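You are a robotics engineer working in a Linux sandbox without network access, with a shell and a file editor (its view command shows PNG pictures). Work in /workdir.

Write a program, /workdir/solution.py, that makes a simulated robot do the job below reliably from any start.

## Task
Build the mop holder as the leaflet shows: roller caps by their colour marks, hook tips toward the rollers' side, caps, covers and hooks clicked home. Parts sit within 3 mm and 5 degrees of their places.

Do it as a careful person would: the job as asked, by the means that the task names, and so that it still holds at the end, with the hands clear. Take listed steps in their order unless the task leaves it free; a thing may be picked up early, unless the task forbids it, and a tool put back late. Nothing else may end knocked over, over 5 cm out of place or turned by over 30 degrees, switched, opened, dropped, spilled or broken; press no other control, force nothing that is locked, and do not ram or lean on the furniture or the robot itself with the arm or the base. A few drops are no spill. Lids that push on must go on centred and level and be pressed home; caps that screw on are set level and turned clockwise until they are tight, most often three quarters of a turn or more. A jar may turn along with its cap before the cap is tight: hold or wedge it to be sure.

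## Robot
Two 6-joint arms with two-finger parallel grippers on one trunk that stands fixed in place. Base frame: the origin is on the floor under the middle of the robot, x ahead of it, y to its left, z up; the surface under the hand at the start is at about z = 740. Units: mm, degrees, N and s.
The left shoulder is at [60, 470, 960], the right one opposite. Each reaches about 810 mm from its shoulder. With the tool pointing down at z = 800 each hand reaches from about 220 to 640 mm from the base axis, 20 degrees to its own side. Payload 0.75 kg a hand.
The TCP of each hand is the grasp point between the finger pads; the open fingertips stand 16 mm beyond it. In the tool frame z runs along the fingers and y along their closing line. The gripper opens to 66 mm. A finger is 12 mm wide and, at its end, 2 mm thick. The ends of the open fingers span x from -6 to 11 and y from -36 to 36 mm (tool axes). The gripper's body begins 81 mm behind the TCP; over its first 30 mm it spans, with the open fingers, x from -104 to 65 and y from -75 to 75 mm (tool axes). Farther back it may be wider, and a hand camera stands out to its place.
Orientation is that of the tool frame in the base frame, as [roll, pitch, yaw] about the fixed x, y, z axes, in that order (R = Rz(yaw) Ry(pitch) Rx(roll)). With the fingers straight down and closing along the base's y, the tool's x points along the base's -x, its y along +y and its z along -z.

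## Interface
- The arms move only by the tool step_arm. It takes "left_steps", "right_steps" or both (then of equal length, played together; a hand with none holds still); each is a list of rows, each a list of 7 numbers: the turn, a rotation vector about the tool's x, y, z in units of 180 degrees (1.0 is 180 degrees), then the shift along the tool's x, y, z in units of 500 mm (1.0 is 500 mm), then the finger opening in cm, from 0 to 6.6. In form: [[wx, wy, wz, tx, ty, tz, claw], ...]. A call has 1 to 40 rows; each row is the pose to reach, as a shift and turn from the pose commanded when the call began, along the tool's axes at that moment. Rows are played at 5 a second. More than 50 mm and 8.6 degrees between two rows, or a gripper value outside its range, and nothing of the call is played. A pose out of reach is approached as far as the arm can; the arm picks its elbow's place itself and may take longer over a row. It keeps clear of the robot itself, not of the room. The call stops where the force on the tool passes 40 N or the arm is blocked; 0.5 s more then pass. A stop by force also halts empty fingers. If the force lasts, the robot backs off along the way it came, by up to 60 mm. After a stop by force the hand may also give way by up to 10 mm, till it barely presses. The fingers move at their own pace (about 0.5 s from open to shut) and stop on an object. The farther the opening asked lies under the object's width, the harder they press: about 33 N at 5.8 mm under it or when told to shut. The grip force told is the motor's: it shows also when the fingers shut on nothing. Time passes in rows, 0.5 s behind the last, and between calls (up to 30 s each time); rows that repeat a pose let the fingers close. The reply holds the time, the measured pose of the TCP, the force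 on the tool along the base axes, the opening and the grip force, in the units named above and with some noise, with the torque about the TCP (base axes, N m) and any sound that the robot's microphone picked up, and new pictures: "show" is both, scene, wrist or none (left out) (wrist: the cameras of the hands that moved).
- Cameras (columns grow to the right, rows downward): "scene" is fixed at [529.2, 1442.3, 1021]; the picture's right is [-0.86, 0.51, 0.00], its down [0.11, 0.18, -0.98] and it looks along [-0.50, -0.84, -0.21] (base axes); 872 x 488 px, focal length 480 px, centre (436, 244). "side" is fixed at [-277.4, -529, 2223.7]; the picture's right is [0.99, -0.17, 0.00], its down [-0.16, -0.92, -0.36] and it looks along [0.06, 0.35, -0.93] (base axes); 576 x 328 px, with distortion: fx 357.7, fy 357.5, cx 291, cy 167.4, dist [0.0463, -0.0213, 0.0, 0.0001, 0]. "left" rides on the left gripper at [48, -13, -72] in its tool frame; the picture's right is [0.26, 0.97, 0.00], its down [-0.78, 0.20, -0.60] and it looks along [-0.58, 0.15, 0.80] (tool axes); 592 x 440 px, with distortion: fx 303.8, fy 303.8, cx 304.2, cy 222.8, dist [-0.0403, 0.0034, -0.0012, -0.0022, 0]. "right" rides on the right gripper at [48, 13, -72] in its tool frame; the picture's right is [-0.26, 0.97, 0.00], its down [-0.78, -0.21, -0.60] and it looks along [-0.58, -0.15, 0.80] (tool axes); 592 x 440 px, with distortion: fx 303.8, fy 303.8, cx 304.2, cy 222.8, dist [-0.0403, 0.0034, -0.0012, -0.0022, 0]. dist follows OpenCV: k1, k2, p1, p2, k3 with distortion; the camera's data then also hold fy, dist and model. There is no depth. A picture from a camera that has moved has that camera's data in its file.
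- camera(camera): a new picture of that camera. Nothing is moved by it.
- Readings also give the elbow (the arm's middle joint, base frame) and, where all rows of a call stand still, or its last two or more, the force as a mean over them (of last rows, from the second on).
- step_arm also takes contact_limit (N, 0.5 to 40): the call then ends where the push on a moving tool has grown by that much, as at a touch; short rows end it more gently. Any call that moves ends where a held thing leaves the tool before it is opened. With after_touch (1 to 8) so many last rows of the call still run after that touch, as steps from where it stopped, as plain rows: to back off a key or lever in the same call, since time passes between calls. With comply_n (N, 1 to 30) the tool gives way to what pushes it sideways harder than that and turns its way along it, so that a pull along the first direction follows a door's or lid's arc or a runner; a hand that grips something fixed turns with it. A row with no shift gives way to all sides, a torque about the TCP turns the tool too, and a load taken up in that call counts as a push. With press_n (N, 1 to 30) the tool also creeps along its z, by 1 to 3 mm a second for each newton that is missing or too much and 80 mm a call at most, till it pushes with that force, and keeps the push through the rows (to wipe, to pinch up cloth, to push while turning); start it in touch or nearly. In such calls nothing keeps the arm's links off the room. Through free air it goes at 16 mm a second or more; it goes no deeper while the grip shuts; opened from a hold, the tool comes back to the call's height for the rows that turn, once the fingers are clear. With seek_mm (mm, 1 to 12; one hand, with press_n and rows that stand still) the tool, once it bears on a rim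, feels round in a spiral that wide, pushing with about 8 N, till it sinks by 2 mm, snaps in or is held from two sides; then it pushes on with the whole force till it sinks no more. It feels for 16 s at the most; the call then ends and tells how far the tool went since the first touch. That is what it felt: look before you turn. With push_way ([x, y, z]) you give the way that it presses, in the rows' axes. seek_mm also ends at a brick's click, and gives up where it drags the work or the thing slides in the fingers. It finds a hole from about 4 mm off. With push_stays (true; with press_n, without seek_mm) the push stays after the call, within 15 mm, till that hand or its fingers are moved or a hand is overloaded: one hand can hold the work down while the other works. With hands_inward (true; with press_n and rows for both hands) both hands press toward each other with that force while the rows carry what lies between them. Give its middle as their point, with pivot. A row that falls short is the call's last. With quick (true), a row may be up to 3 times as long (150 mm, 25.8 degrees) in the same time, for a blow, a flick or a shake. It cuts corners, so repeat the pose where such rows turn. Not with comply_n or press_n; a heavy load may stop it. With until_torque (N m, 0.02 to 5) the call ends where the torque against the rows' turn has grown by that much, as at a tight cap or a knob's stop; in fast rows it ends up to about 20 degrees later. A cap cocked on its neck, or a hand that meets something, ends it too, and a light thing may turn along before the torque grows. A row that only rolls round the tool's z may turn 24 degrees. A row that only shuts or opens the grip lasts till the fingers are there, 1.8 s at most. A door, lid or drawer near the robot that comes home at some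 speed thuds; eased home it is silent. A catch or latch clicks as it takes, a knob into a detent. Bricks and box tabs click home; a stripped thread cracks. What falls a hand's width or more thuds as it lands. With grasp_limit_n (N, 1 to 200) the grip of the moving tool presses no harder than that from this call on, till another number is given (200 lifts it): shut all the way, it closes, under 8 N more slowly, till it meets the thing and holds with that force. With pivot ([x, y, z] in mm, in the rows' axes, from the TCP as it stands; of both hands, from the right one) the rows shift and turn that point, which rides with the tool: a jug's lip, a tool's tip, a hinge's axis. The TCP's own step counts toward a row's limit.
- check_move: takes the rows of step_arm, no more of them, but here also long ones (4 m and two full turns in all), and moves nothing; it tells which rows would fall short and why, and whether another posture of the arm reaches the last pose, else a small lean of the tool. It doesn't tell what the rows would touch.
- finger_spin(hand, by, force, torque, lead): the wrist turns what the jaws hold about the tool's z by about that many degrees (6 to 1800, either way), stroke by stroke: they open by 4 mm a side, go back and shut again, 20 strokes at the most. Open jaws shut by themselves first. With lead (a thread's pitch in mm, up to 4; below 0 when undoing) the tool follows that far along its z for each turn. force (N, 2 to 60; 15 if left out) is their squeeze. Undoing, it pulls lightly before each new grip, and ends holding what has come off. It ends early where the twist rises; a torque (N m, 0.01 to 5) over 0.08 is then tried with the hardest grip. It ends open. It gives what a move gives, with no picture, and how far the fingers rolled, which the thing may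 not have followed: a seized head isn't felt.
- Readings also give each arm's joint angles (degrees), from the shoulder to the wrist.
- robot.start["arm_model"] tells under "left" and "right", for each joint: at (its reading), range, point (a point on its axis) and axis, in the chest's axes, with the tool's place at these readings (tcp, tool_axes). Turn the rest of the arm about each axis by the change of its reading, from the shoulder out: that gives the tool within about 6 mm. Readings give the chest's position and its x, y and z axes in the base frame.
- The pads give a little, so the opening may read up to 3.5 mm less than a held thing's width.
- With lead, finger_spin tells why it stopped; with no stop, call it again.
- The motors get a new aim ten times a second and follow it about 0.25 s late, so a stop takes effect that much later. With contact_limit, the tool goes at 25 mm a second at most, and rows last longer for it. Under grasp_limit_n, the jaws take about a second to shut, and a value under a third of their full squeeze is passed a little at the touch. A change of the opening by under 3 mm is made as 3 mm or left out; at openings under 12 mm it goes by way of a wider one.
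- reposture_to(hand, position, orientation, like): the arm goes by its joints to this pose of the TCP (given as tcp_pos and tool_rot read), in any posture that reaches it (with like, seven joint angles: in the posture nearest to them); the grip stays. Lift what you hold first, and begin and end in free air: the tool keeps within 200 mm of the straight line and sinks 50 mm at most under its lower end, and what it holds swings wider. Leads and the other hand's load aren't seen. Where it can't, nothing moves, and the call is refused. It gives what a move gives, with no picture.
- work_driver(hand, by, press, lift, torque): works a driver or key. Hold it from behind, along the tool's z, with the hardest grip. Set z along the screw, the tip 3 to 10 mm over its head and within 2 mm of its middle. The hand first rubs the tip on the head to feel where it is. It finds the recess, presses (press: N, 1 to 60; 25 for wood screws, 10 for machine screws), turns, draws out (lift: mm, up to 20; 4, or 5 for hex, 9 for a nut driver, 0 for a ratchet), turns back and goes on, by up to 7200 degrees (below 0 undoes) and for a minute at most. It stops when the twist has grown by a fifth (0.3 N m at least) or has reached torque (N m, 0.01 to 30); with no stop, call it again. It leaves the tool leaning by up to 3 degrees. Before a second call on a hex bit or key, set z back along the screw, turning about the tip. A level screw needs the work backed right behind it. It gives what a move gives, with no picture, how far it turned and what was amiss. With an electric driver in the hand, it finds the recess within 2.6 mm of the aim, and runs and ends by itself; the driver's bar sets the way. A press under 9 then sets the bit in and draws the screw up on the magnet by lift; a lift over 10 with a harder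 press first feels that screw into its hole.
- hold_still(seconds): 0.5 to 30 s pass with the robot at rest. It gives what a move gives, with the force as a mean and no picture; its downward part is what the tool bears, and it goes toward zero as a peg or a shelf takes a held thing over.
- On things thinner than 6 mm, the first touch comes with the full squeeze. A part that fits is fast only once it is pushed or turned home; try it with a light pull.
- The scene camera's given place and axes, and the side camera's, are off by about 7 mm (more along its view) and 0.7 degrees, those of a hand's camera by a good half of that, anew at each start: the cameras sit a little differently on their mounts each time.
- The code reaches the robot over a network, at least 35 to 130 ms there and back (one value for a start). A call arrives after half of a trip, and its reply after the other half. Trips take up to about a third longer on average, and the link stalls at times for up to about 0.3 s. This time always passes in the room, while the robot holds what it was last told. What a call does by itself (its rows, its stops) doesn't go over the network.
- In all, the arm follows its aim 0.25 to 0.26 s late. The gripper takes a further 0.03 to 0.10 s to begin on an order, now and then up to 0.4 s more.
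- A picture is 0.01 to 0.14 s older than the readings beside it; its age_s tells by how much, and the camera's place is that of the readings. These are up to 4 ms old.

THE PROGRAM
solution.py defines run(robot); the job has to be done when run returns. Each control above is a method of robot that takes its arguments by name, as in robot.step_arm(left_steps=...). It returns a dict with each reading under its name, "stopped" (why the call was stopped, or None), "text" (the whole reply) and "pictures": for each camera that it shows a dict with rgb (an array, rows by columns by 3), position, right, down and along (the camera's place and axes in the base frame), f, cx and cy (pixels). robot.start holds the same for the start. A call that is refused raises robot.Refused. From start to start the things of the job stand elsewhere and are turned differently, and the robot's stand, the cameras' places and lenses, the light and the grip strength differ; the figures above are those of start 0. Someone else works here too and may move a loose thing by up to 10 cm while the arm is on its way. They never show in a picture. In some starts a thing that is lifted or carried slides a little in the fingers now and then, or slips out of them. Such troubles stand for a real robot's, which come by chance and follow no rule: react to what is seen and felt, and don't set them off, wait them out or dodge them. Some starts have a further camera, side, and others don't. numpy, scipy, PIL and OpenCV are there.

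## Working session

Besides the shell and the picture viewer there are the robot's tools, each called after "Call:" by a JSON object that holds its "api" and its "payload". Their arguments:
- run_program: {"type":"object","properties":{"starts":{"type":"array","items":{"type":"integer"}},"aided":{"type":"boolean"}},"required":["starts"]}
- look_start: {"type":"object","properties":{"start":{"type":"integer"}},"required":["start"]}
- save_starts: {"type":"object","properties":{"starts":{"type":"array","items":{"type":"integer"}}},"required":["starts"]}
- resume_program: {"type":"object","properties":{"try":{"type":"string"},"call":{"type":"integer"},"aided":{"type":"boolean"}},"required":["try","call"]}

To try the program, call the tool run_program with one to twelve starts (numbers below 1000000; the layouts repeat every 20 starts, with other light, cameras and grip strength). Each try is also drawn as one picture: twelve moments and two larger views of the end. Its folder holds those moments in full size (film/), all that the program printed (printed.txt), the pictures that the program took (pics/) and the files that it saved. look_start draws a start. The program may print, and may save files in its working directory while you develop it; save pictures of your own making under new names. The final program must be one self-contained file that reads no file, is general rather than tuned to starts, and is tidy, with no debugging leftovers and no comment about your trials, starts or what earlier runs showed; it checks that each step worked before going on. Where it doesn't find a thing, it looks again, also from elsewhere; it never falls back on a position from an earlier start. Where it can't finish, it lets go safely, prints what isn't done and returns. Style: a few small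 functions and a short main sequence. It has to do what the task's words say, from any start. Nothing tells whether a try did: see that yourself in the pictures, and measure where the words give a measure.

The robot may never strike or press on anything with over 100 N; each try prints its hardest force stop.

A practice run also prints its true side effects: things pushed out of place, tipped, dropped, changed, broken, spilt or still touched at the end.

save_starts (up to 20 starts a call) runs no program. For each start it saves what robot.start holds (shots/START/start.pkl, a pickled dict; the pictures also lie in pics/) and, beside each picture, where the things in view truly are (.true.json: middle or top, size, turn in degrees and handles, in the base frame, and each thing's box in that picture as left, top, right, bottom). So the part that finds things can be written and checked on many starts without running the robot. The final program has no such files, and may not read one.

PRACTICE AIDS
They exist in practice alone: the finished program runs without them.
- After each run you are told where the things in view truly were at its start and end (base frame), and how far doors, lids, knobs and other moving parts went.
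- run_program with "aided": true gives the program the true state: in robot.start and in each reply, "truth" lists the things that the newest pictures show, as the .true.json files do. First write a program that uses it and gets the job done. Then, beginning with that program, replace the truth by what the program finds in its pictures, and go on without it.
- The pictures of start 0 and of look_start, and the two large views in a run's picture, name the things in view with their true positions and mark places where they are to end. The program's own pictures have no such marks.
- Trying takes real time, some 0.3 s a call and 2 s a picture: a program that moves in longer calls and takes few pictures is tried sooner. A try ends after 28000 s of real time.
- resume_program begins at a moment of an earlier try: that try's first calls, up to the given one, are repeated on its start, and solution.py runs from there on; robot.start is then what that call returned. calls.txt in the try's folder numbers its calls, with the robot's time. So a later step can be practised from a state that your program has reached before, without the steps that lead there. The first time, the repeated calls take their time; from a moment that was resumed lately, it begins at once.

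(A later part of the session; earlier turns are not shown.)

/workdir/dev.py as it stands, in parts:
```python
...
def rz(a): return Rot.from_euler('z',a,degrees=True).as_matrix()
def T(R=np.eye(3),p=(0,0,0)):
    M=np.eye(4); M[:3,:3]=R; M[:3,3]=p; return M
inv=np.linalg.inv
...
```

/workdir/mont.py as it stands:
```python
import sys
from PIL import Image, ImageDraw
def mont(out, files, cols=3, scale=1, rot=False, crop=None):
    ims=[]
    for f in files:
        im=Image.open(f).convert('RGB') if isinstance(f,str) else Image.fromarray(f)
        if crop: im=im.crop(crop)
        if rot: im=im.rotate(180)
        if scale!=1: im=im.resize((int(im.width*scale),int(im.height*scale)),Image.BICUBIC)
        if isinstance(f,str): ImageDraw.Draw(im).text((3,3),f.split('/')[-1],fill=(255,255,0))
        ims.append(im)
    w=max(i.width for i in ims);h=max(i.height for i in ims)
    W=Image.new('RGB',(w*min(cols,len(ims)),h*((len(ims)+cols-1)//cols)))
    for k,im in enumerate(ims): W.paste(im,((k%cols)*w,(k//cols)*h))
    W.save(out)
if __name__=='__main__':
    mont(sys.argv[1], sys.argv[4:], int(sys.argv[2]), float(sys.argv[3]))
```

Call:
{"api": "run_program", "payload": {"starts": [0], "aided": true}}

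```text
start 0: the program ran to its end; ended at 115 s after 64 calls; force stops 0; side effects: none; picture: runs/005_start0/film.png
truly, at the start (base frame, mm): mop holder plate middle [427.0, -80.0, 763.0], turned -94.0 degrees; rubber roller middle [290.0, 325.0, 756.0], turned 90.0 degrees; rubber roller middle [290.0, 275.0, 756.0], turned 90.0 degrees; rubber roller middle [290.0, 225.0, 756.0], turned 90.0 degrees; rubber roller middle [365.0, 342.0, 756.0], turned 143.0 degrees; rubber roller middle [335.0, 276.0, 756.0], turned 8.0 degrees; rubber roller middle [350.0, 225.0, 756.0], turned 90.0 degrees; spirit level middle [444.0, -530.0, 747.0], turned 176.0 degrees; red roller cap middle [490.0, 325.0, 752.0], turned 90.0 degrees; red roller cap middle [430.0, 325.0, 752.0], turned 90.0 degrees; blue roller cap middle [495.0, 176.0, 748.0], turned 105.0 degrees; blue roller cap middle [400.0, 213.0, 752.0], turned -95.0 degrees; green roller cap middle [524.0, 270.0, 752.0], turned -152.0 degrees; green roller cap middle [430.0, 275.0, 752.0], turned 90.0 degrees; cloth hook middle [310.0, -377.0, 755.0], turned -173.0 degrees; cloth hook middle [297.0, -437.0, 755.0], turned -122.0 degrees
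truly, at the end (base frame, mm): mop holder plate middle [423.0, -82.0, 763.0], turned -94.0 degrees; rubber roller middle [290.0, 325.0, 756.0], turned 90.0 degrees; rubber roller middle [290.0, 275.0, 756.0], turned 90.0 degrees; rubber roller middle [290.0, 225.0, 756.0], turned 90.0 degrees; rubber roller middle [365.0, 342.0, 756.0], turned 143.0 degrees; rubber roller middle [335.0, 276.0, 756.0], turned 8.0 degrees; rubber roller middle [350.0, 225.0, 756.0], turned 90.0 degrees; spirit level middle [444.0, -530.0, 747.0], turned 176.0 degrees; red roller cap middle [490.0, 325.0, 752.0], turned 90.0 degrees; red roller cap middle [430.0, 325.0, 752.0], turned 90.0 degrees; blue roller cap middle [495.0, 176.0, 748.0], turned 105.0 degrees; blue roller cap middle [400.0, 213.0, 752.0], turned -95.0 degrees; green roller cap middle [524.0, 270.0, 752.0], turned -152.0 degrees; green roller cap middle [430.0, 275.0, 752.0], turned 90.0 degrees; cloth hook middle [310.0, -377.0, 755.0], turned -173.0 degrees; cloth hook middle [297.0, -437.0, 755.0], turned -122.0 degrees
 0.29  1.01  2.26 -0.13  1.48  0.02] 
 r t64.9 dp [ -6.   -2.5 -21.2] dq [ 0.11  2.88 -0.15  0.02  0.05  0.24] tau [-0.21 -0.04 -2.11  0.13 -1.47  0.01] 
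 r t66.7 dp [ -5.3  -4.5 -17.4] dq [-0.16  2.45 -0.2   0.23  0.54  0.09] tau [ 0.03  0.33 -1.66  0.07 -1.1   0.05] 
 r t68.3 dp [-2.8 -4.4 -5.9] dq [-0.17  0.2   0.96 -0.04 -0.43  0.36] tau [-0.23  0.26  1.69 -0.09  1.    0.02] 
 r t70.0 dp [ -6.7  -3.2 -19.6] dq [ 0.2   2.38  0.3  -0.37 -0.19  0.26] tau [-0.19  0.36 -1.42 -0.01 -0.94 -0.01] 
 r t71.6 dp [-3.4 -5.8 -5. ] dq [-0.15  0.07  0.72 -0.68  0.42  0.02] tau [ 0.02  0.38  1.62 -0.25  1.03 -0.06] 
 r t73.1 dp [-2.4 -3.6 -6.1] dq [-0.05  0.19  0.73 -0.04 -0.04  0.02] tau [ 0.14  0.43  1.98 -0.08  1.3   0.01] 
 r t75.1 dp [ -2.9  -5.2 -23. ] dq [-0.14  2.61 -0.14  0.31  0.06 -0.32] tau [-0.01  0.49 -1.55 -0.06 -1.14  0.02] 
 r t76.9 dp [ -5.3  -2.  -14.6] dq [ 0.27  2.14 -0.12  0.44  0.27 -0.33] tau [ 0.46  0.41 -1.18  0.04 -0.72  0.05] 
 r t78.3 dp [-4.7  0.  -3.4] dq [ 0.39  0.2   0.55 -0.14 -0.12  0.59] tau [ 0.15 -0.04  1.11  0.04  0.6  -0.01] 
 r t80.7 dp [-2.1 -2.6 -4.6] dq [-0.16  0.25  0.64 -0.   -0.49 -0.36] tau [-0.37  0.28  1.53 -0.08  0.81  0.02] 
 r t82.3 dp [-2.5 -3.  -5.8] dq [-0.03  0.23  0.81 -0.14 -0.42  0.14] tau [0.22 0.65 2.01 0.1  1.12 0.02] 
 r t84.0 dp [ -5.6  -4.4 -21.5] dq [-0.01  2.61 -0.01 -0.01  0.23 -0.48] tau [ 0.41 -0.43 -2.13  0.14 -1.34  0.  ] 
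 l t90.2 dp [-0.4  2.6 -7.3] dq [ 0.07  0.06  1.36  0.36 -0.7   0.3 ] tau [-0.52  1.18  2.59  0.14  1.91  0.01] 
 l t91.6 dp [-1.2 -0.2 -4.4] dq [-0.11  0.49 -0.01  0.02 -0.07  0.01] tau [ 0.36 -0.86 -0.77 -0.02 -0.19 -0.01] 
 l t93.4 dp [ -4.5   5.9 -24.4] dq [ 0.15  2.84 -0.13 -0.16  0.18 -0.26] tau [ 0.48 -0.93 -2.7   0.1  -1.61 -0.04] 
 l t95.0 dp [-1.3  4.9 -7.5] dq [ 0.26  0.16  1.22 -0.07 -0.65 -0.22] tau [-0.31  0.92  2.35 -0.09  1.58 -0.  ] 
 l t96.6 dp [ -7.    2.6 -22.3] dq [-0.38  2.6  -0.1   0.33  0.3  -0.67] tau [ 0.42  0.05 -2.29  0.04 -1.53 -0.  ] 
 l t98.2 dp [-3.8  6.6 -7.7] dq [0.14 0.01 1.24 0.04 0.31 0.  ] tau [-0.03  0.68  2.46  0.09  1.8  -0.01] 
 l t100.2 dp [ -2.8   6.4 -23. ] dq [ 0.25  2.51  0.04 -0.43  0.05  0.51] tau [ 0.4   0.28 -1.86  0.12 -1.12 -0.06] 
 l t102.0 dp [-3.3  3.6 -5.3] dq [ 0.02  0.16  0.9  -0.01 -0.35  0.33] tau [0.09 0.22 1.77 0.12 1.07 0.04] 
 l t104.4 dp [-4.   1.9 -7.4] dq [-0.2   0.32  0.93  0.13 -0.49  0.24] tau [ 0.06  0.82  2.35  0.01  1.51 -0.01] 
time 34.46652030944824
66.0 0.1
50.1 0.0
35.0 0.0
20.0 0.1
10.0 0.2
0.0 26.0
```

```bash
cd /workdir; sed -n 21,75p runs/005_start0/printed.txt | cut -c1-150; python3 -c "
import pickle
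from mont import mont
L=pickle.load(open('runs/005_start0/log.pkl','rb'))
ims=[r['pictures'][r['hand']]['rgb'] for r in L[1:] if r['tag']=='plate']
mont('v/a.png',ims,5,0.66)
ims=[r['pictures'][r['hand']]['rgb'] for r in L[1:] if r['tag']=='fing']
mont('v/b.png',ims,3,1)
print([r['truth'][0]['centre'] for r in L if r.get('truth')])
"
```

```text
sync r t2.6 dp [-1.6  0.1 -2.2] dq [ 0.17  0.36 -0.17 -0.08  0.44  0.39] tau [ 0.08 -0.88 -0.91  0.03 -0.21  0.  ] 
hold r t4.2 dp [-1.9 -1.  -4. ] dq [ 0.08  0.38  0.17 -0.06  0.18  0.2 ] tau [ 0.45 -1.03 -0.98  0.14 -0.21  0.  ] 
hold r t7.8 dp [-1.5 -1.2 -4.4] dq [ 0.03  0.5   0.04 -0.04  0.28  0.14] tau [-0.17 -0.05  0.14 -0.09  0.2  -0.01] 
hold r t13.4 dp [-1.8 -1.4 -5.5] dq [ 0.02  0.58  0.13 -0.01  0.21  0.23] tau [ 0.13 -0.78 -0.13  0.01  0.3   0.01] 
from 1 r t16.3 dp [ 2.7 -0.  -2.7] dq [-0.12  0.47 -0.26 -0.25 -0.37 -0.22] tau [ 0.37 -0.8  -0.53  0.11 -0.17 -0.03] 
push 1.5 r t17.5 dp [ 3.31 -0.28 -3.13] dq [-0.29  0.73 -0.62 -0.02  0.01 -0.44] tau [-0.1  -0.9  -0.45 -0.12 -0.04 -0.04] 
push 1.0 r t21.5 dp [-1.85 -3.55 -2.25] dq [-0.12 -0.11  0.69 -0.11  0.03  0.04] tau [-0.15  0.26  1.27 -0.13  0.73 -0.03] 
push 0.5 r t25.5 dp [-0.45 -1.86 -1.24] dq [-0.07 -0.15  0.52 -0.14 -0.3  -0.31] tau [-0.19 -1.25 -0.97 -0.12 -0.13 -0.02] 
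from -1 r t28.3 dp [ -7.9  -5.  -24.1] dq [0.18 2.43 0.82 0.01 0.22 0.15] tau [ 0.48  0.89 -0.02  0.2  -0.29 -0.02] 
push 1.5 r t29.5 dp [ -7.11  -5.43 -26.96] dq [-0.03  2.43  1.19  0.21 -0.14 -0.13] tau [ 0.07  1.11  0.26  0.12 -0.15  0.04] 
push 1.0 r t33.5 dp [ -6.58  -5.59 -24.41] dq [-0.07  2.36  0.87  0.21  0.21 -0.17] tau [-0.14  1.4   0.49 -0.   -0.12 -0.01] 
push 0.5 r t37.6 dp [ -6.08  -4.78 -25.02] dq [ 0.06  2.79  0.31 -0.03  0.54  0.25] tau [ 0.48  1.03  0.32  0.22 -0.08 -0.  ] 
pre r t40.4 dp [ -5.7  -5.7 -25.8] dq [-0.07  2.85  0.44  0.03  0.28  0.1 ] tau [ 0.42  1.51  0.64  0.18 -0.08  0.01] 
dither1 1.5 r t42.8 dp [ -2.6  -3.1 -18.5] dq [-0.01  2.15  0.11 -0.16  0.02 -0.06] tau [-0.23  0.96  0.06 -0.11 -0.47  0.  ] 
pre r t44.6 dp [ -9.1  -5.  -26.9] dq [ 0.29  2.38  1.5  -0.03 -0.6   0.28] tau [ 0.04  1.25 -0.04  0.07 -0.48  0.04] 
dither2 1.5 r t48.6 dp [ -2.6  -4.2 -11.8] dq [-0.23  1.12  0.51  0.16  0.08  0.  ] tau [0.12 0.15 0.69 0.1  0.52 0.02] 
pre r t50.4 dp [ -6.4  -4.9 -26.5] dq [0.01 2.96 0.4  0.16 0.29 0.13] tau [ 0.23  1.55  0.7   0.13 -0.07  0.03] 
dither1 1.0 r t52.9 dp [ -4.1  -3.1 -19.8] dq [0.03 2.29 0.14 0.04 0.22 0.01] tau [ 0.07  0.38 -0.22 -0.04 -0.36 -0.03] 
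pre r t54.7 dp [ -8.1  -3.  -22.8] dq [0.32 2.59 0.28 0.15 0.69 0.25] tau [0.08 1.46 0.88 0.08 0.07 0.05] 
dither2 1.0 r t58.7 dp [ -3.   -3.5 -15.8] dq [-0.02  1.57  0.56 -0.14 -0.26  0.02] tau [ 0.54  0.77  0.41  0.19 -0.06 -0.03] 
time 31.873716831207275
 r t60.5 dp [-0.3 -1.2 -6.8] dq [ 0.06  0.62  0.25 -0.37  0.   -0.05] tau [ 0.25  1.4   2.49 -0.29  1.69  0.02] 
 r t62.1 dp [ -4.1  -1.4 -20.2] dq [ 0.16  2.61  0.15 -0.04  0.04  0.25] tau [-0.19 -0.37 -2.22  0.19 -1.41  0.03] 
 r t63.5 dp [-3.  -2.3 -5.8] dq [ 0.08  0.17  0.95 -0.17 -0.33  0.02] tau [ 0.29  1.01  2.26 -0.13  1.48  0.02] 
 r t64.9 dp [ -6.   -2.5 -21.2] dq [ 0.11  2.88 -0.15  0.02  0.05  0.24] tau [-0.21 -0.04 -2.11  0.13 -1.47  0.01] 
 r t66.7 dp [ -5.3  -4.5 -17.4] dq [-0.16  2.45 -0.2   0.23  0.54  0.09] tau [ 0.03  0.33 -1.66  0.07 -1.1   0.05] 
 r t68.3 dp [-2.8 -4.4 -5.9] dq [-0.17  0.2   0.96 -0.04 -0.43  0.36] tau [-0.23  0.26  1.69 -0.09  1.    0.02] 
 r t70.0 dp [ -6.7  -3.2 -19.6] dq [ 0.2   2.38  0.3  -0.37 -0.19  0.26] tau [-0.19  0.36 -1.42 -0.01 -0.94 -0.01] 
 r t71.6 dp [-3.4 -5.8 -5. ] dq [-0.15  0.07  0.72 -0.68  0.42  0.02] tau [ 0.02  0.38  1.62 -0.25  1.03 -0.06] 
 r t73.1 dp [-2.4 -3.6 -6.1] dq [-0.05  0.19  0.73 -0.04 -0.04  0.02] tau [ 0.14  0.43  1.98 -0.08  1.3   0.01] 
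 r t75.1 dp [ -2.9  -5.2 -23. ] dq [-0.14  2.61 -0.14  0.31  0.06 -0.32] tau [-0.01  0.49 -1.55 -0.06 -1.14  0.02] 
 r t76.9 dp [ -5.3  -2.  -14.6] dq [ 0.27  2.14 -0.12  0.44  0.27 -0.33] tau [ 0.46  0.41 -1.18  0.04 -0.72  0.05] 
 r t78.3 dp [-4.7  0.  -3.4] dq [ 0.39  0.2   0.55 -0.14 -0.12  0.59] tau [ 0.15 -0.04  1.11  0.04  0.6  -0.01] 
 r t80.7 dp [-2.1 -2.6 -4.6] dq [-0.16  0.25  0.64 -0.   -0.49 -0.36] tau [-0.37  0.28  1.53 -0.08  0.81  0.02] 
 r t82.3 dp [-2.5 -3.  -5.8] dq [-0.03  0.23  0.81 -0.14 -0.42  0.14] tau [0.22 0.65 2.01 0.1  1.12 0.02] 
 r t84.0 dp [ -5.6  -4.4 -21.5] dq [-0.01  2.61 -0.01 -0.01  0.23 -0.48] tau [ 0.41 -0.43 -2.13  0.14 -1.34  0.  ] 
 l t90.2 dp [-0.4  2.6 -7.3] dq [ 0.07  0.06  1.36  0.36 -0.7   0.3 ] tau [-0.52  1.18  2.59  0.14  1.91  0.01] 
 l t91.6 dp [-1.2 -0.2 -4.4] dq [-0.11  0.49 -0.01  0.02 -0.07  0.01] tau [ 0.36 -0.86 -0.77 -0.02 -0.19 -0.01] 
 l t93.4 dp [ -4.5   5.9 -24.4] dq [ 0.15  2.84 -0.13 -0.16  0.18 -0.26] tau [ 0.48 -0.93 -2.7   0.1  -1.61 -0.04] 
 l t95.0 dp [-1.3  4.9 -7.5] dq [ 0.26  0.16  1.22 -0.07 -0.65 -0.22] tau [-0.31  0.92  2.35 -0.09  1.58 -0.  ] 
 l t96.6 dp [ -7.    2.6 -22.3] dq [-0.38  2.6  -0.1   0.33  0.3  -0.67] tau [ 0.42  0.05 -2.29  0.04 -1.53 -0.  ] 
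 l t98.2 dp [-3.8  6.6 -7.7] dq [0.14 0.01 1.24 0.04 0.31 0.  ] tau [-0.03  0.68  2.46  0.09  1.8  -0.01] 
 l t100.2 dp [ -2.8   6.4 -23. ] dq [ 0.25  2.51  0.04 -0.43  0.05  0.51] tau [ 0.4   0.28 -1.86  0.12 -1.12 -0.06] 
 l t102.0 dp [-3.3  3.6 -5.3] dq [ 0.02  0.16  0.9  -0.01 -0.35  0.33] tau [0.09 0.22 1.77 0.12 1.07 0.04] 
 l t104.4 dp [-4.   1.9 -7.4] dq [-0.2   0.32  0.93  0.13 -0.49  0.24] tau [ 0.06  0.82  2.35  0.01  1.51 -0.01] 
time 34.46652030944824
66.0 0.1
50.1 0.0
35.0 0.0
20.0 0.1
10.0 0.2
0.0 26.0
[[427.0, -80.0, 763.0], [427.0, -80.0, 763.0], [427.0, -80.0, 763.0], [427.0, -80.0, 763.0], [427.0, -80.0, 763.0], [427.0, -80.0, 763.0], [427.0, -80.0, 763.0], [427.0, -80.0, 763.0], [427.0, -80.0, 763.0], [427.0, -80.0, 763.0], [427.0, -80.0, 763.0], [427.0, -80.0, 763.0], [427.0, -80.0, 763.0], [427.0, -80.0, 763.0], [427.0, -80.0, 763.0], [427.0, -80.0, 763.0], [427.0, -80.0, 763.0], [427.0, -80.0, 763.0], [427.0, -80.0, 763.0], [427.0, -80.0, 763.0], [427.0, -80.0, 763.0], [427.0, -80.0, 763.0], [427.0, -80.0, 763.0], [427.0, -80.0, 763.0], [427.0, -80.0, 763.0], [427.0, -80.0, 763.0], [427.0, -80.0, 763.0], [427.0, -80.0, 763.0], [427.0, -80.0, 763.0], [427.0, -80.0, 763.0], [427.0, -80.0, 763.0], [427.0, -80.0, 763.0], [427.0, -80.0, 763.0], [427.0, -80.0, 763.0], [427.0, -80.0, 763.0], [427.0, -80.0, 763.0], [427.0, -80.0, 763.0], [427.0, -80.0, 763.0], [427.0, -80.0, 763.0], [427.0, -80.0, 763.0], [427.0, -80.0, 763.0], [427.0, -80.0, 763.0], [423.0, -82.0, 763.0], [423.0, -82.0, 763.0], [423.0, -82.0, 763.0], [423.0, -82.0, 763.0], [423.0, -82.0, 763.0], [423.0, -82.0, 763.0], [423.0, -82.0, 763.0], [423.0, -82.0, 763.0], [423.0, -82.0, 763.0], [423.0, -82.0, 763.0], [423.0, -82.0, 763.0], [423.0, -82.0, 763.0], [423.0, -82.0, 763.0], [423.0, -82.0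, 763.0], [423.0, -82.0, 763.0], [423.0, -82.0, 763.0], [423.0, -82.0, 763.0], [423.0, -82.0, 763.0], [423.0, -82.0, 763.0], [423.0, -82.0, 763.0], [423.0, -82.0, 763.0], [423.0, -82.0, 763.0], [423.0, -82.0, 763.0]]
```

View /workdir/v/a.png

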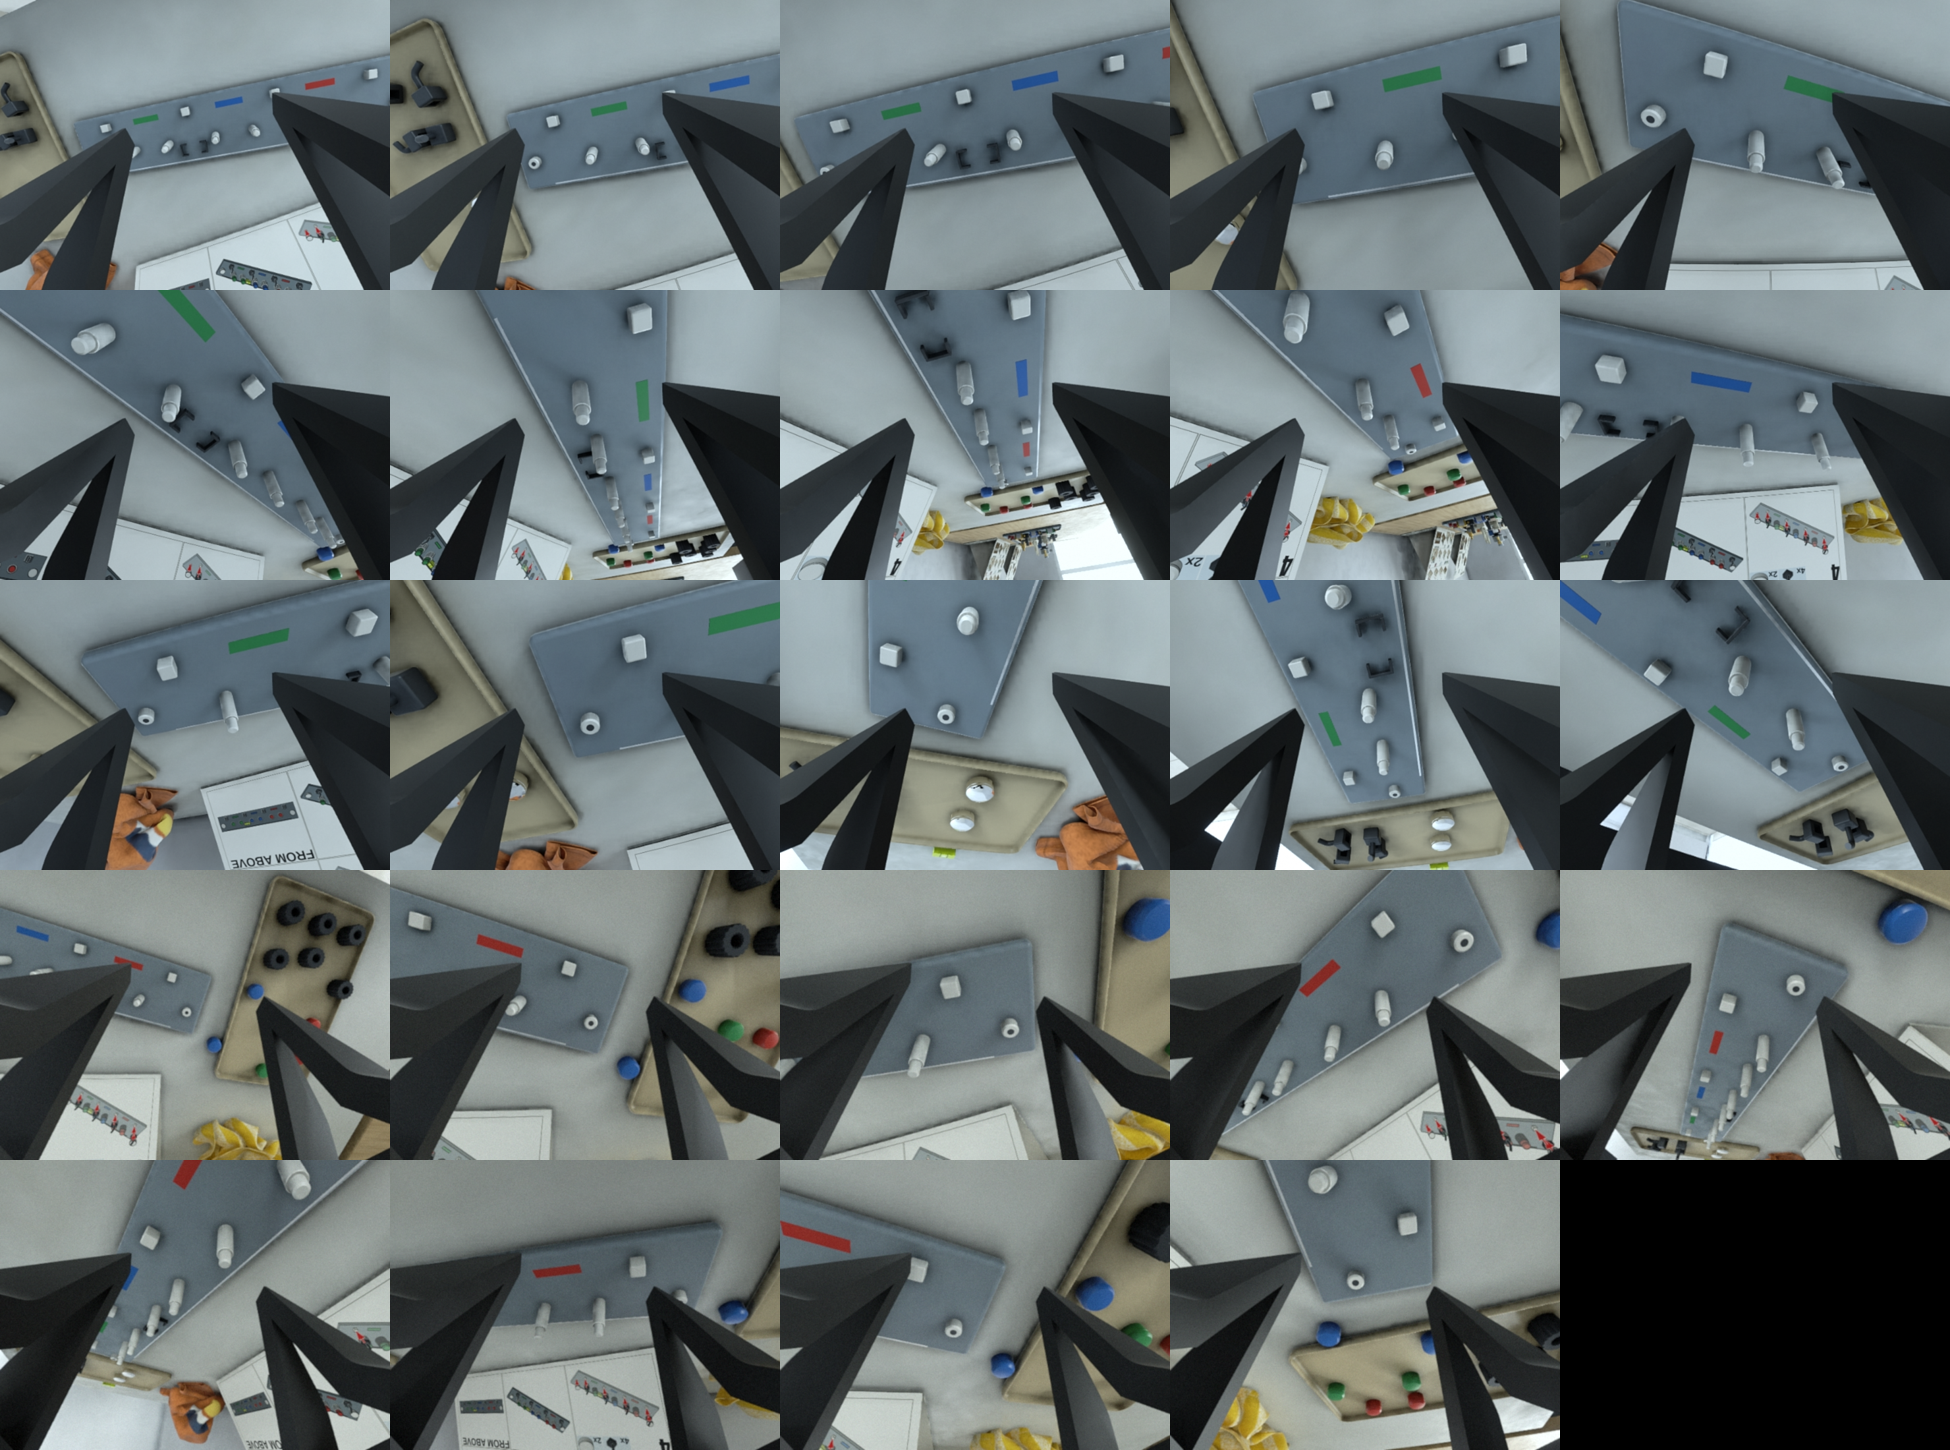

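View /workdir/v/b.png

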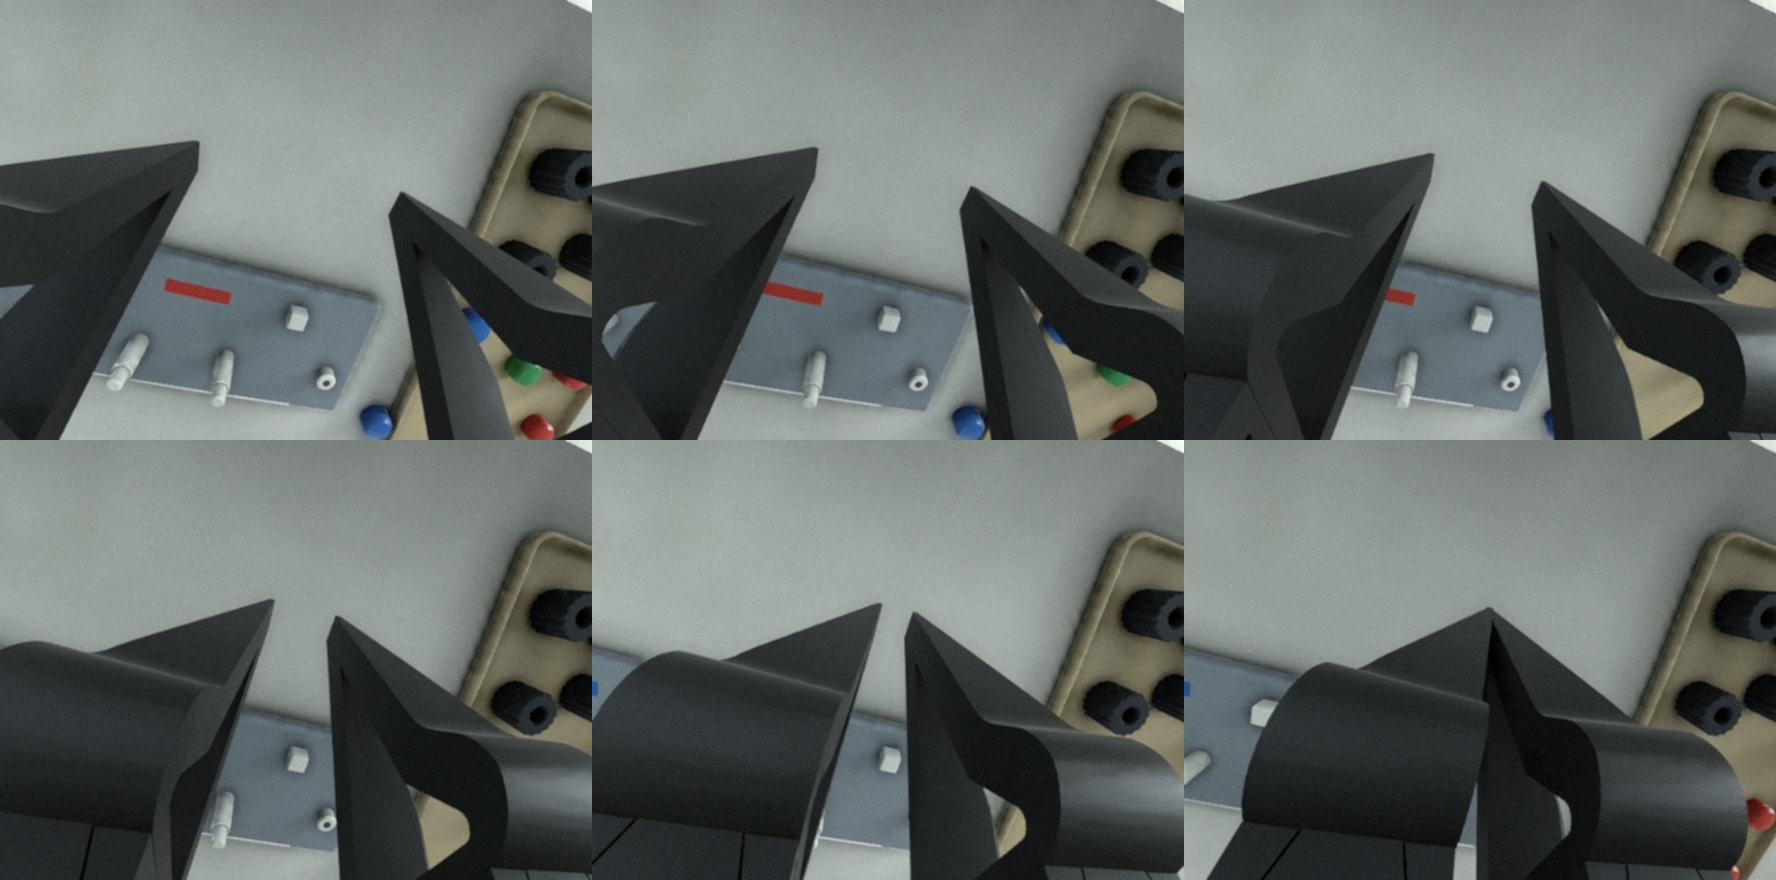

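```bash
cd /workdir; cat > vis.py <<'E'
import cv2, numpy as np
def grid(im,s=3,box=None,step=20):
    x0,y0,x1,y1=box or (0,0,im.shape[1],im.shape[0])
    o=cv2.resize(np.ascontiguousarray(im[y0:y1,x0:x1]),None,fx=s,fy=s,interpolation=cv2.INTER_CUBIC)
    for x in range((x0+step-1)//step*step,x1,step):
        for y in range((y0+step-1)//step*step,y1,step):
            cv2.circle(o,(int((x-x0+.5)*s),int((y-y0+.5)*s)),1,(255,255,0),-1)
        cv2.putText(o,str(x),(int((x-x0)*s)-10,12),0,.4,(255,0,255),1)
    for y in range((y0+step-1)//step*step,y1,step): cv2.putText(o,str(y),(0,int((y-y0)*s)+5),0,.4,(255,0,255),1)
    return o
def save(f,im): cv2.imwrite(f,np.ascontiguousarray(im[...,::-1]))
def tile(ims,cols):
    h=max(i.shape[0] for i in ims); w=max(i.shape[1] for i in ims); W=np.zeros((h*((len(ims)+cols-1)//cols),w*cols,3),np.uint8)
    for k,i in enumerate(ims): W[k//cols*h:k//cols*h+i.shape[0],k%cols*w:k%cols*w+i.shape[1]]=i
    return W
E
python3 -c "
from vis import *
a=cv2.imread('shots/0/pics/000_right.png')[...,::-1]
b=cv2.imread('runs/003_start0/pics/008_right.png')[...,::-1]
save('v/a.png',tile([grid(a,3,(0,40,592,240)),grid(b,3,(0,0,592,240))],1))
"
```

```text
(no output)
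```

View /workdir/v/a.png

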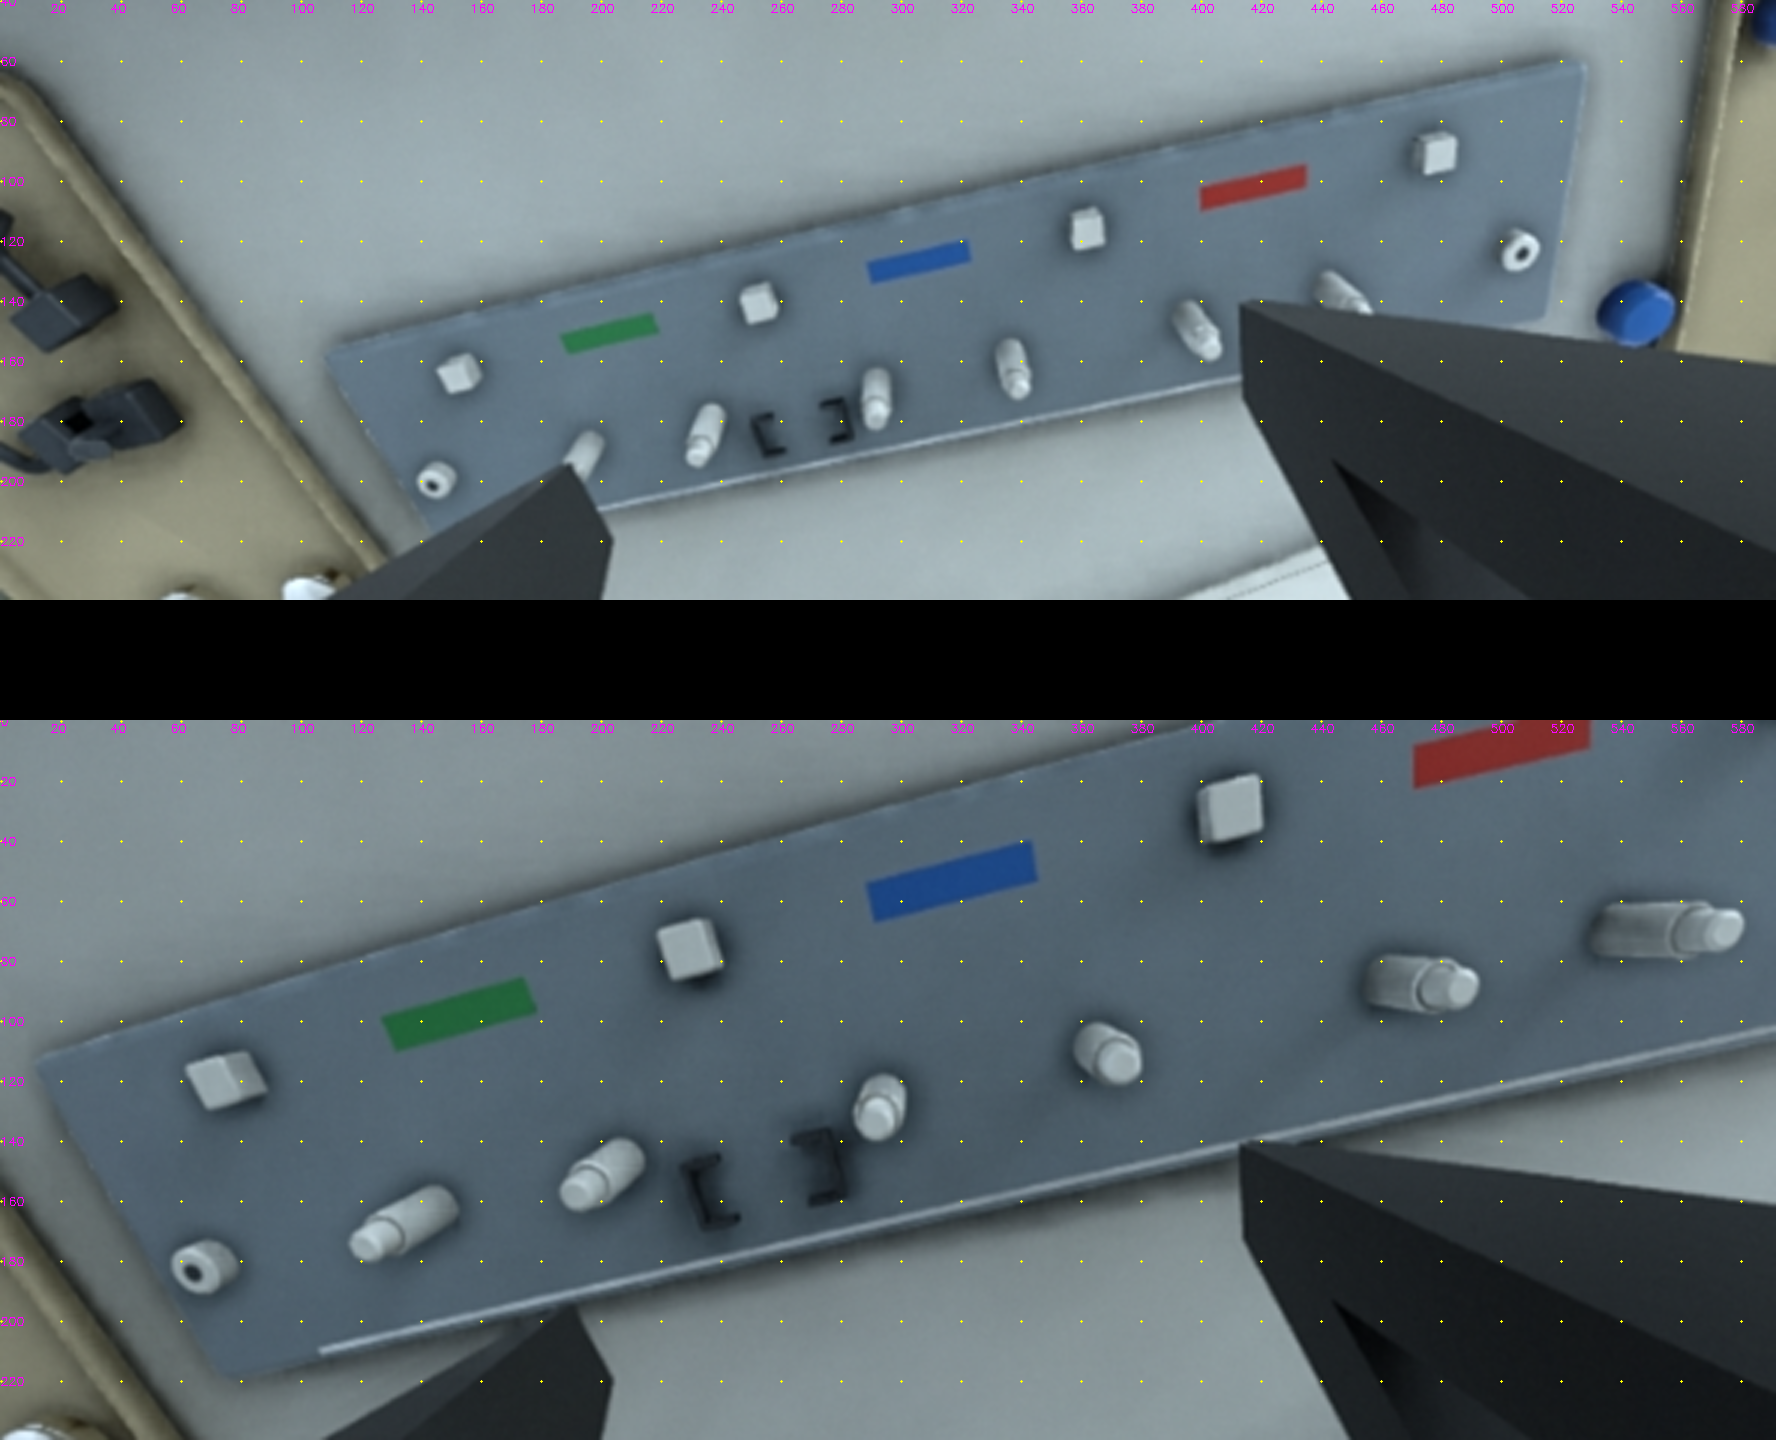

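```bash
cd /workdir; cat > ba0.py <<'E'
from dev import *
import cv2, json
from scipy.optimize import least_squares
K=np.array([[303.8,0,304.2],[0,303.8,222.8],[0,0,1]]); D=np.array([-0.0403,0.0034,-0.0012,-0.0022,0])
A=dict(c1=(109,158),c2=(528,62),c3=(515,145),s3=(151,165),s2=(252,141),s1=(362,116),s0=(479,91),g0=(186,151),g1=(217,144),g2=(219,150),g3=(189,157.5),b0=(288,127),b1=(322,119.5),b2=(323,126),b3=(290,134),r0=(399,102),r1=(434.5,94),r2=(434.5,101.5),r3=(399.5,110),a4=(232,191.5),a3=(291.5,179),a2=(339,168.5),a1=(403,156),o1=(144,201),o0=(506.7,124),k0=(250,179),k1=(255,192),k2=(281,172.5),k3=(284,186))
B=dict(c1=(13,113),c0=(75,219),s3=(71,120.5),s2=(228,76.5),s1=(411,28.5),g0=(126.5,98.5),g1=(174,85),g2=(178.5,97),g3=(131.5,110),b0=(288,54),b1=(343,39.5),b2=(345,53),b3=(291,67),r0=(470.5,8),r2=(529,9),r3=(470.5,22.5),a5=(122,174.5),a4=(191.5,157.5),a3=(291.5,133),a2=(373,113.5),a1=(486,88.5),a0=(574,69.5),o1=(64,183.5),k0=(226.5,147.5),k1=(233,169.5),k2=(277,136),k3=(281.5,160))
names=sorted(set(A)|set(B)); fix=dict(c0=(225,45,8),c1=(225,-45,8),c2=(-225,-45,8),c3=(-225,45,8))
free=[n for n in names if n not in fix]
P=T(rz(-94),(427,-80,740))
def cam(f):
    j=json.load(open(f)); return inv(T(np.array([j['right'],j['down'],j['along']]).T,j['position']))@P
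C=[cam('shots/0/pics/000_right.json'),cam('runs/003_start0/pics/008_right.json')]
def un(x):
    pts=dict(fix); 
    for i,n in enumerate(free): pts[n]=(*x[16+2*i:18+2*i],{'a':45.5,'s':x[12],'o':x[13],'k':x[14]}.get(n[0],8))
    return pts
def res(x):
    pts=un(x); r=[]
    for k,O in enumerate((A,B)):
        uv=cv2.projectPoints(np.array([pts[n] for n in O],float),x[6*k:6*k+3],x[6*k+3:6*k+6],K,D)[0][:,0]
        r.append((uv-np.array(list(O.values()))).ravel())
    return np.concatenate(r)
x0=np.r_[np.concatenate([[*cv2.Rodrigues(c[:3,:3])[0].ravel(),*c[:3,3]] for c in C]),18,16,14,0,np.zeros(2*len(free))]
s=least_squares(res,x0,x_scale='jac'); print(np.abs(s.fun).max(),s.fun.std())
for n,p in un(s.x).items(): print(n,np.array(p))
for k in (0,1):
    E=T(cv2.Rodrigues(s.x[6*k:6*k+3])[0],s.x[6*k+3:6*k+6]); t=P@inv(E); n=P@inv(C[k]); print(t[:3,3]-n[:3,3],Rot.from_matrix(t[:3,:3]@n[:3,:3].T).as_rotvec(degrees=True))
E
python3 ba0.py | paste - - -
```

```text
2.138830251232747 0.4204650282634748	c0 [225  45   8]	c1 [225 -45   8]
c2 [-225  -45    8]	c3 [-225   45    8]	a0 [-138.17   10.75   45.5 ]
a1 [-89.37  10.65  45.5 ]	a2 [-24.74  10.34  45.5 ]	a3 [24.56 10.75 45.5 ]
a4 [89.62 11.09 45.5 ]	a5 [138.96  11.46  45.5 ]	b0 [ 18.41 -32.49   8.  ]
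b1 [-18.04 -32.52   8.  ]	b2 [-17.88 -24.87   8.  ]	b3 [ 18.34 -24.63   8.  ]
g0 [135.75 -32.42   8.  ]	g1 [ 99.09 -32.36   8.  ]	g2 [ 99.24 -24.66   8.  ]
g3 [135.8  -24.52   8.  ]	k0 [77.13 15.95 10.26]	k1 [77.57 33.03 10.26]
k2 [39.07 16.23 10.26]	k3 [40.39 33.85 10.26]	o0 [-207.46   12.12   16.13]
o1 [209.24  12.22  16.13]	r0 [-98.27 -32.6    8.  ]	r1 [-134.35  -32.24    8.  ]
r2 [-134.36  -24.82    8.  ]	r3 [-98.18 -24.64   8.  ]	s0 [-175.21  -28.18   16.3 ]
s1 [-58.55 -28.97  16.3 ]	s2 [ 58.88 -28.54  16.3 ]	s3 [177.19 -28.45  16.3 ]
[ 3.75  1.39 -3.92] [ 1.45  1.74 -2.24]	[ 0.75  1.27 -7.8 ] [ 1.2   0.81 -2.32]	
```

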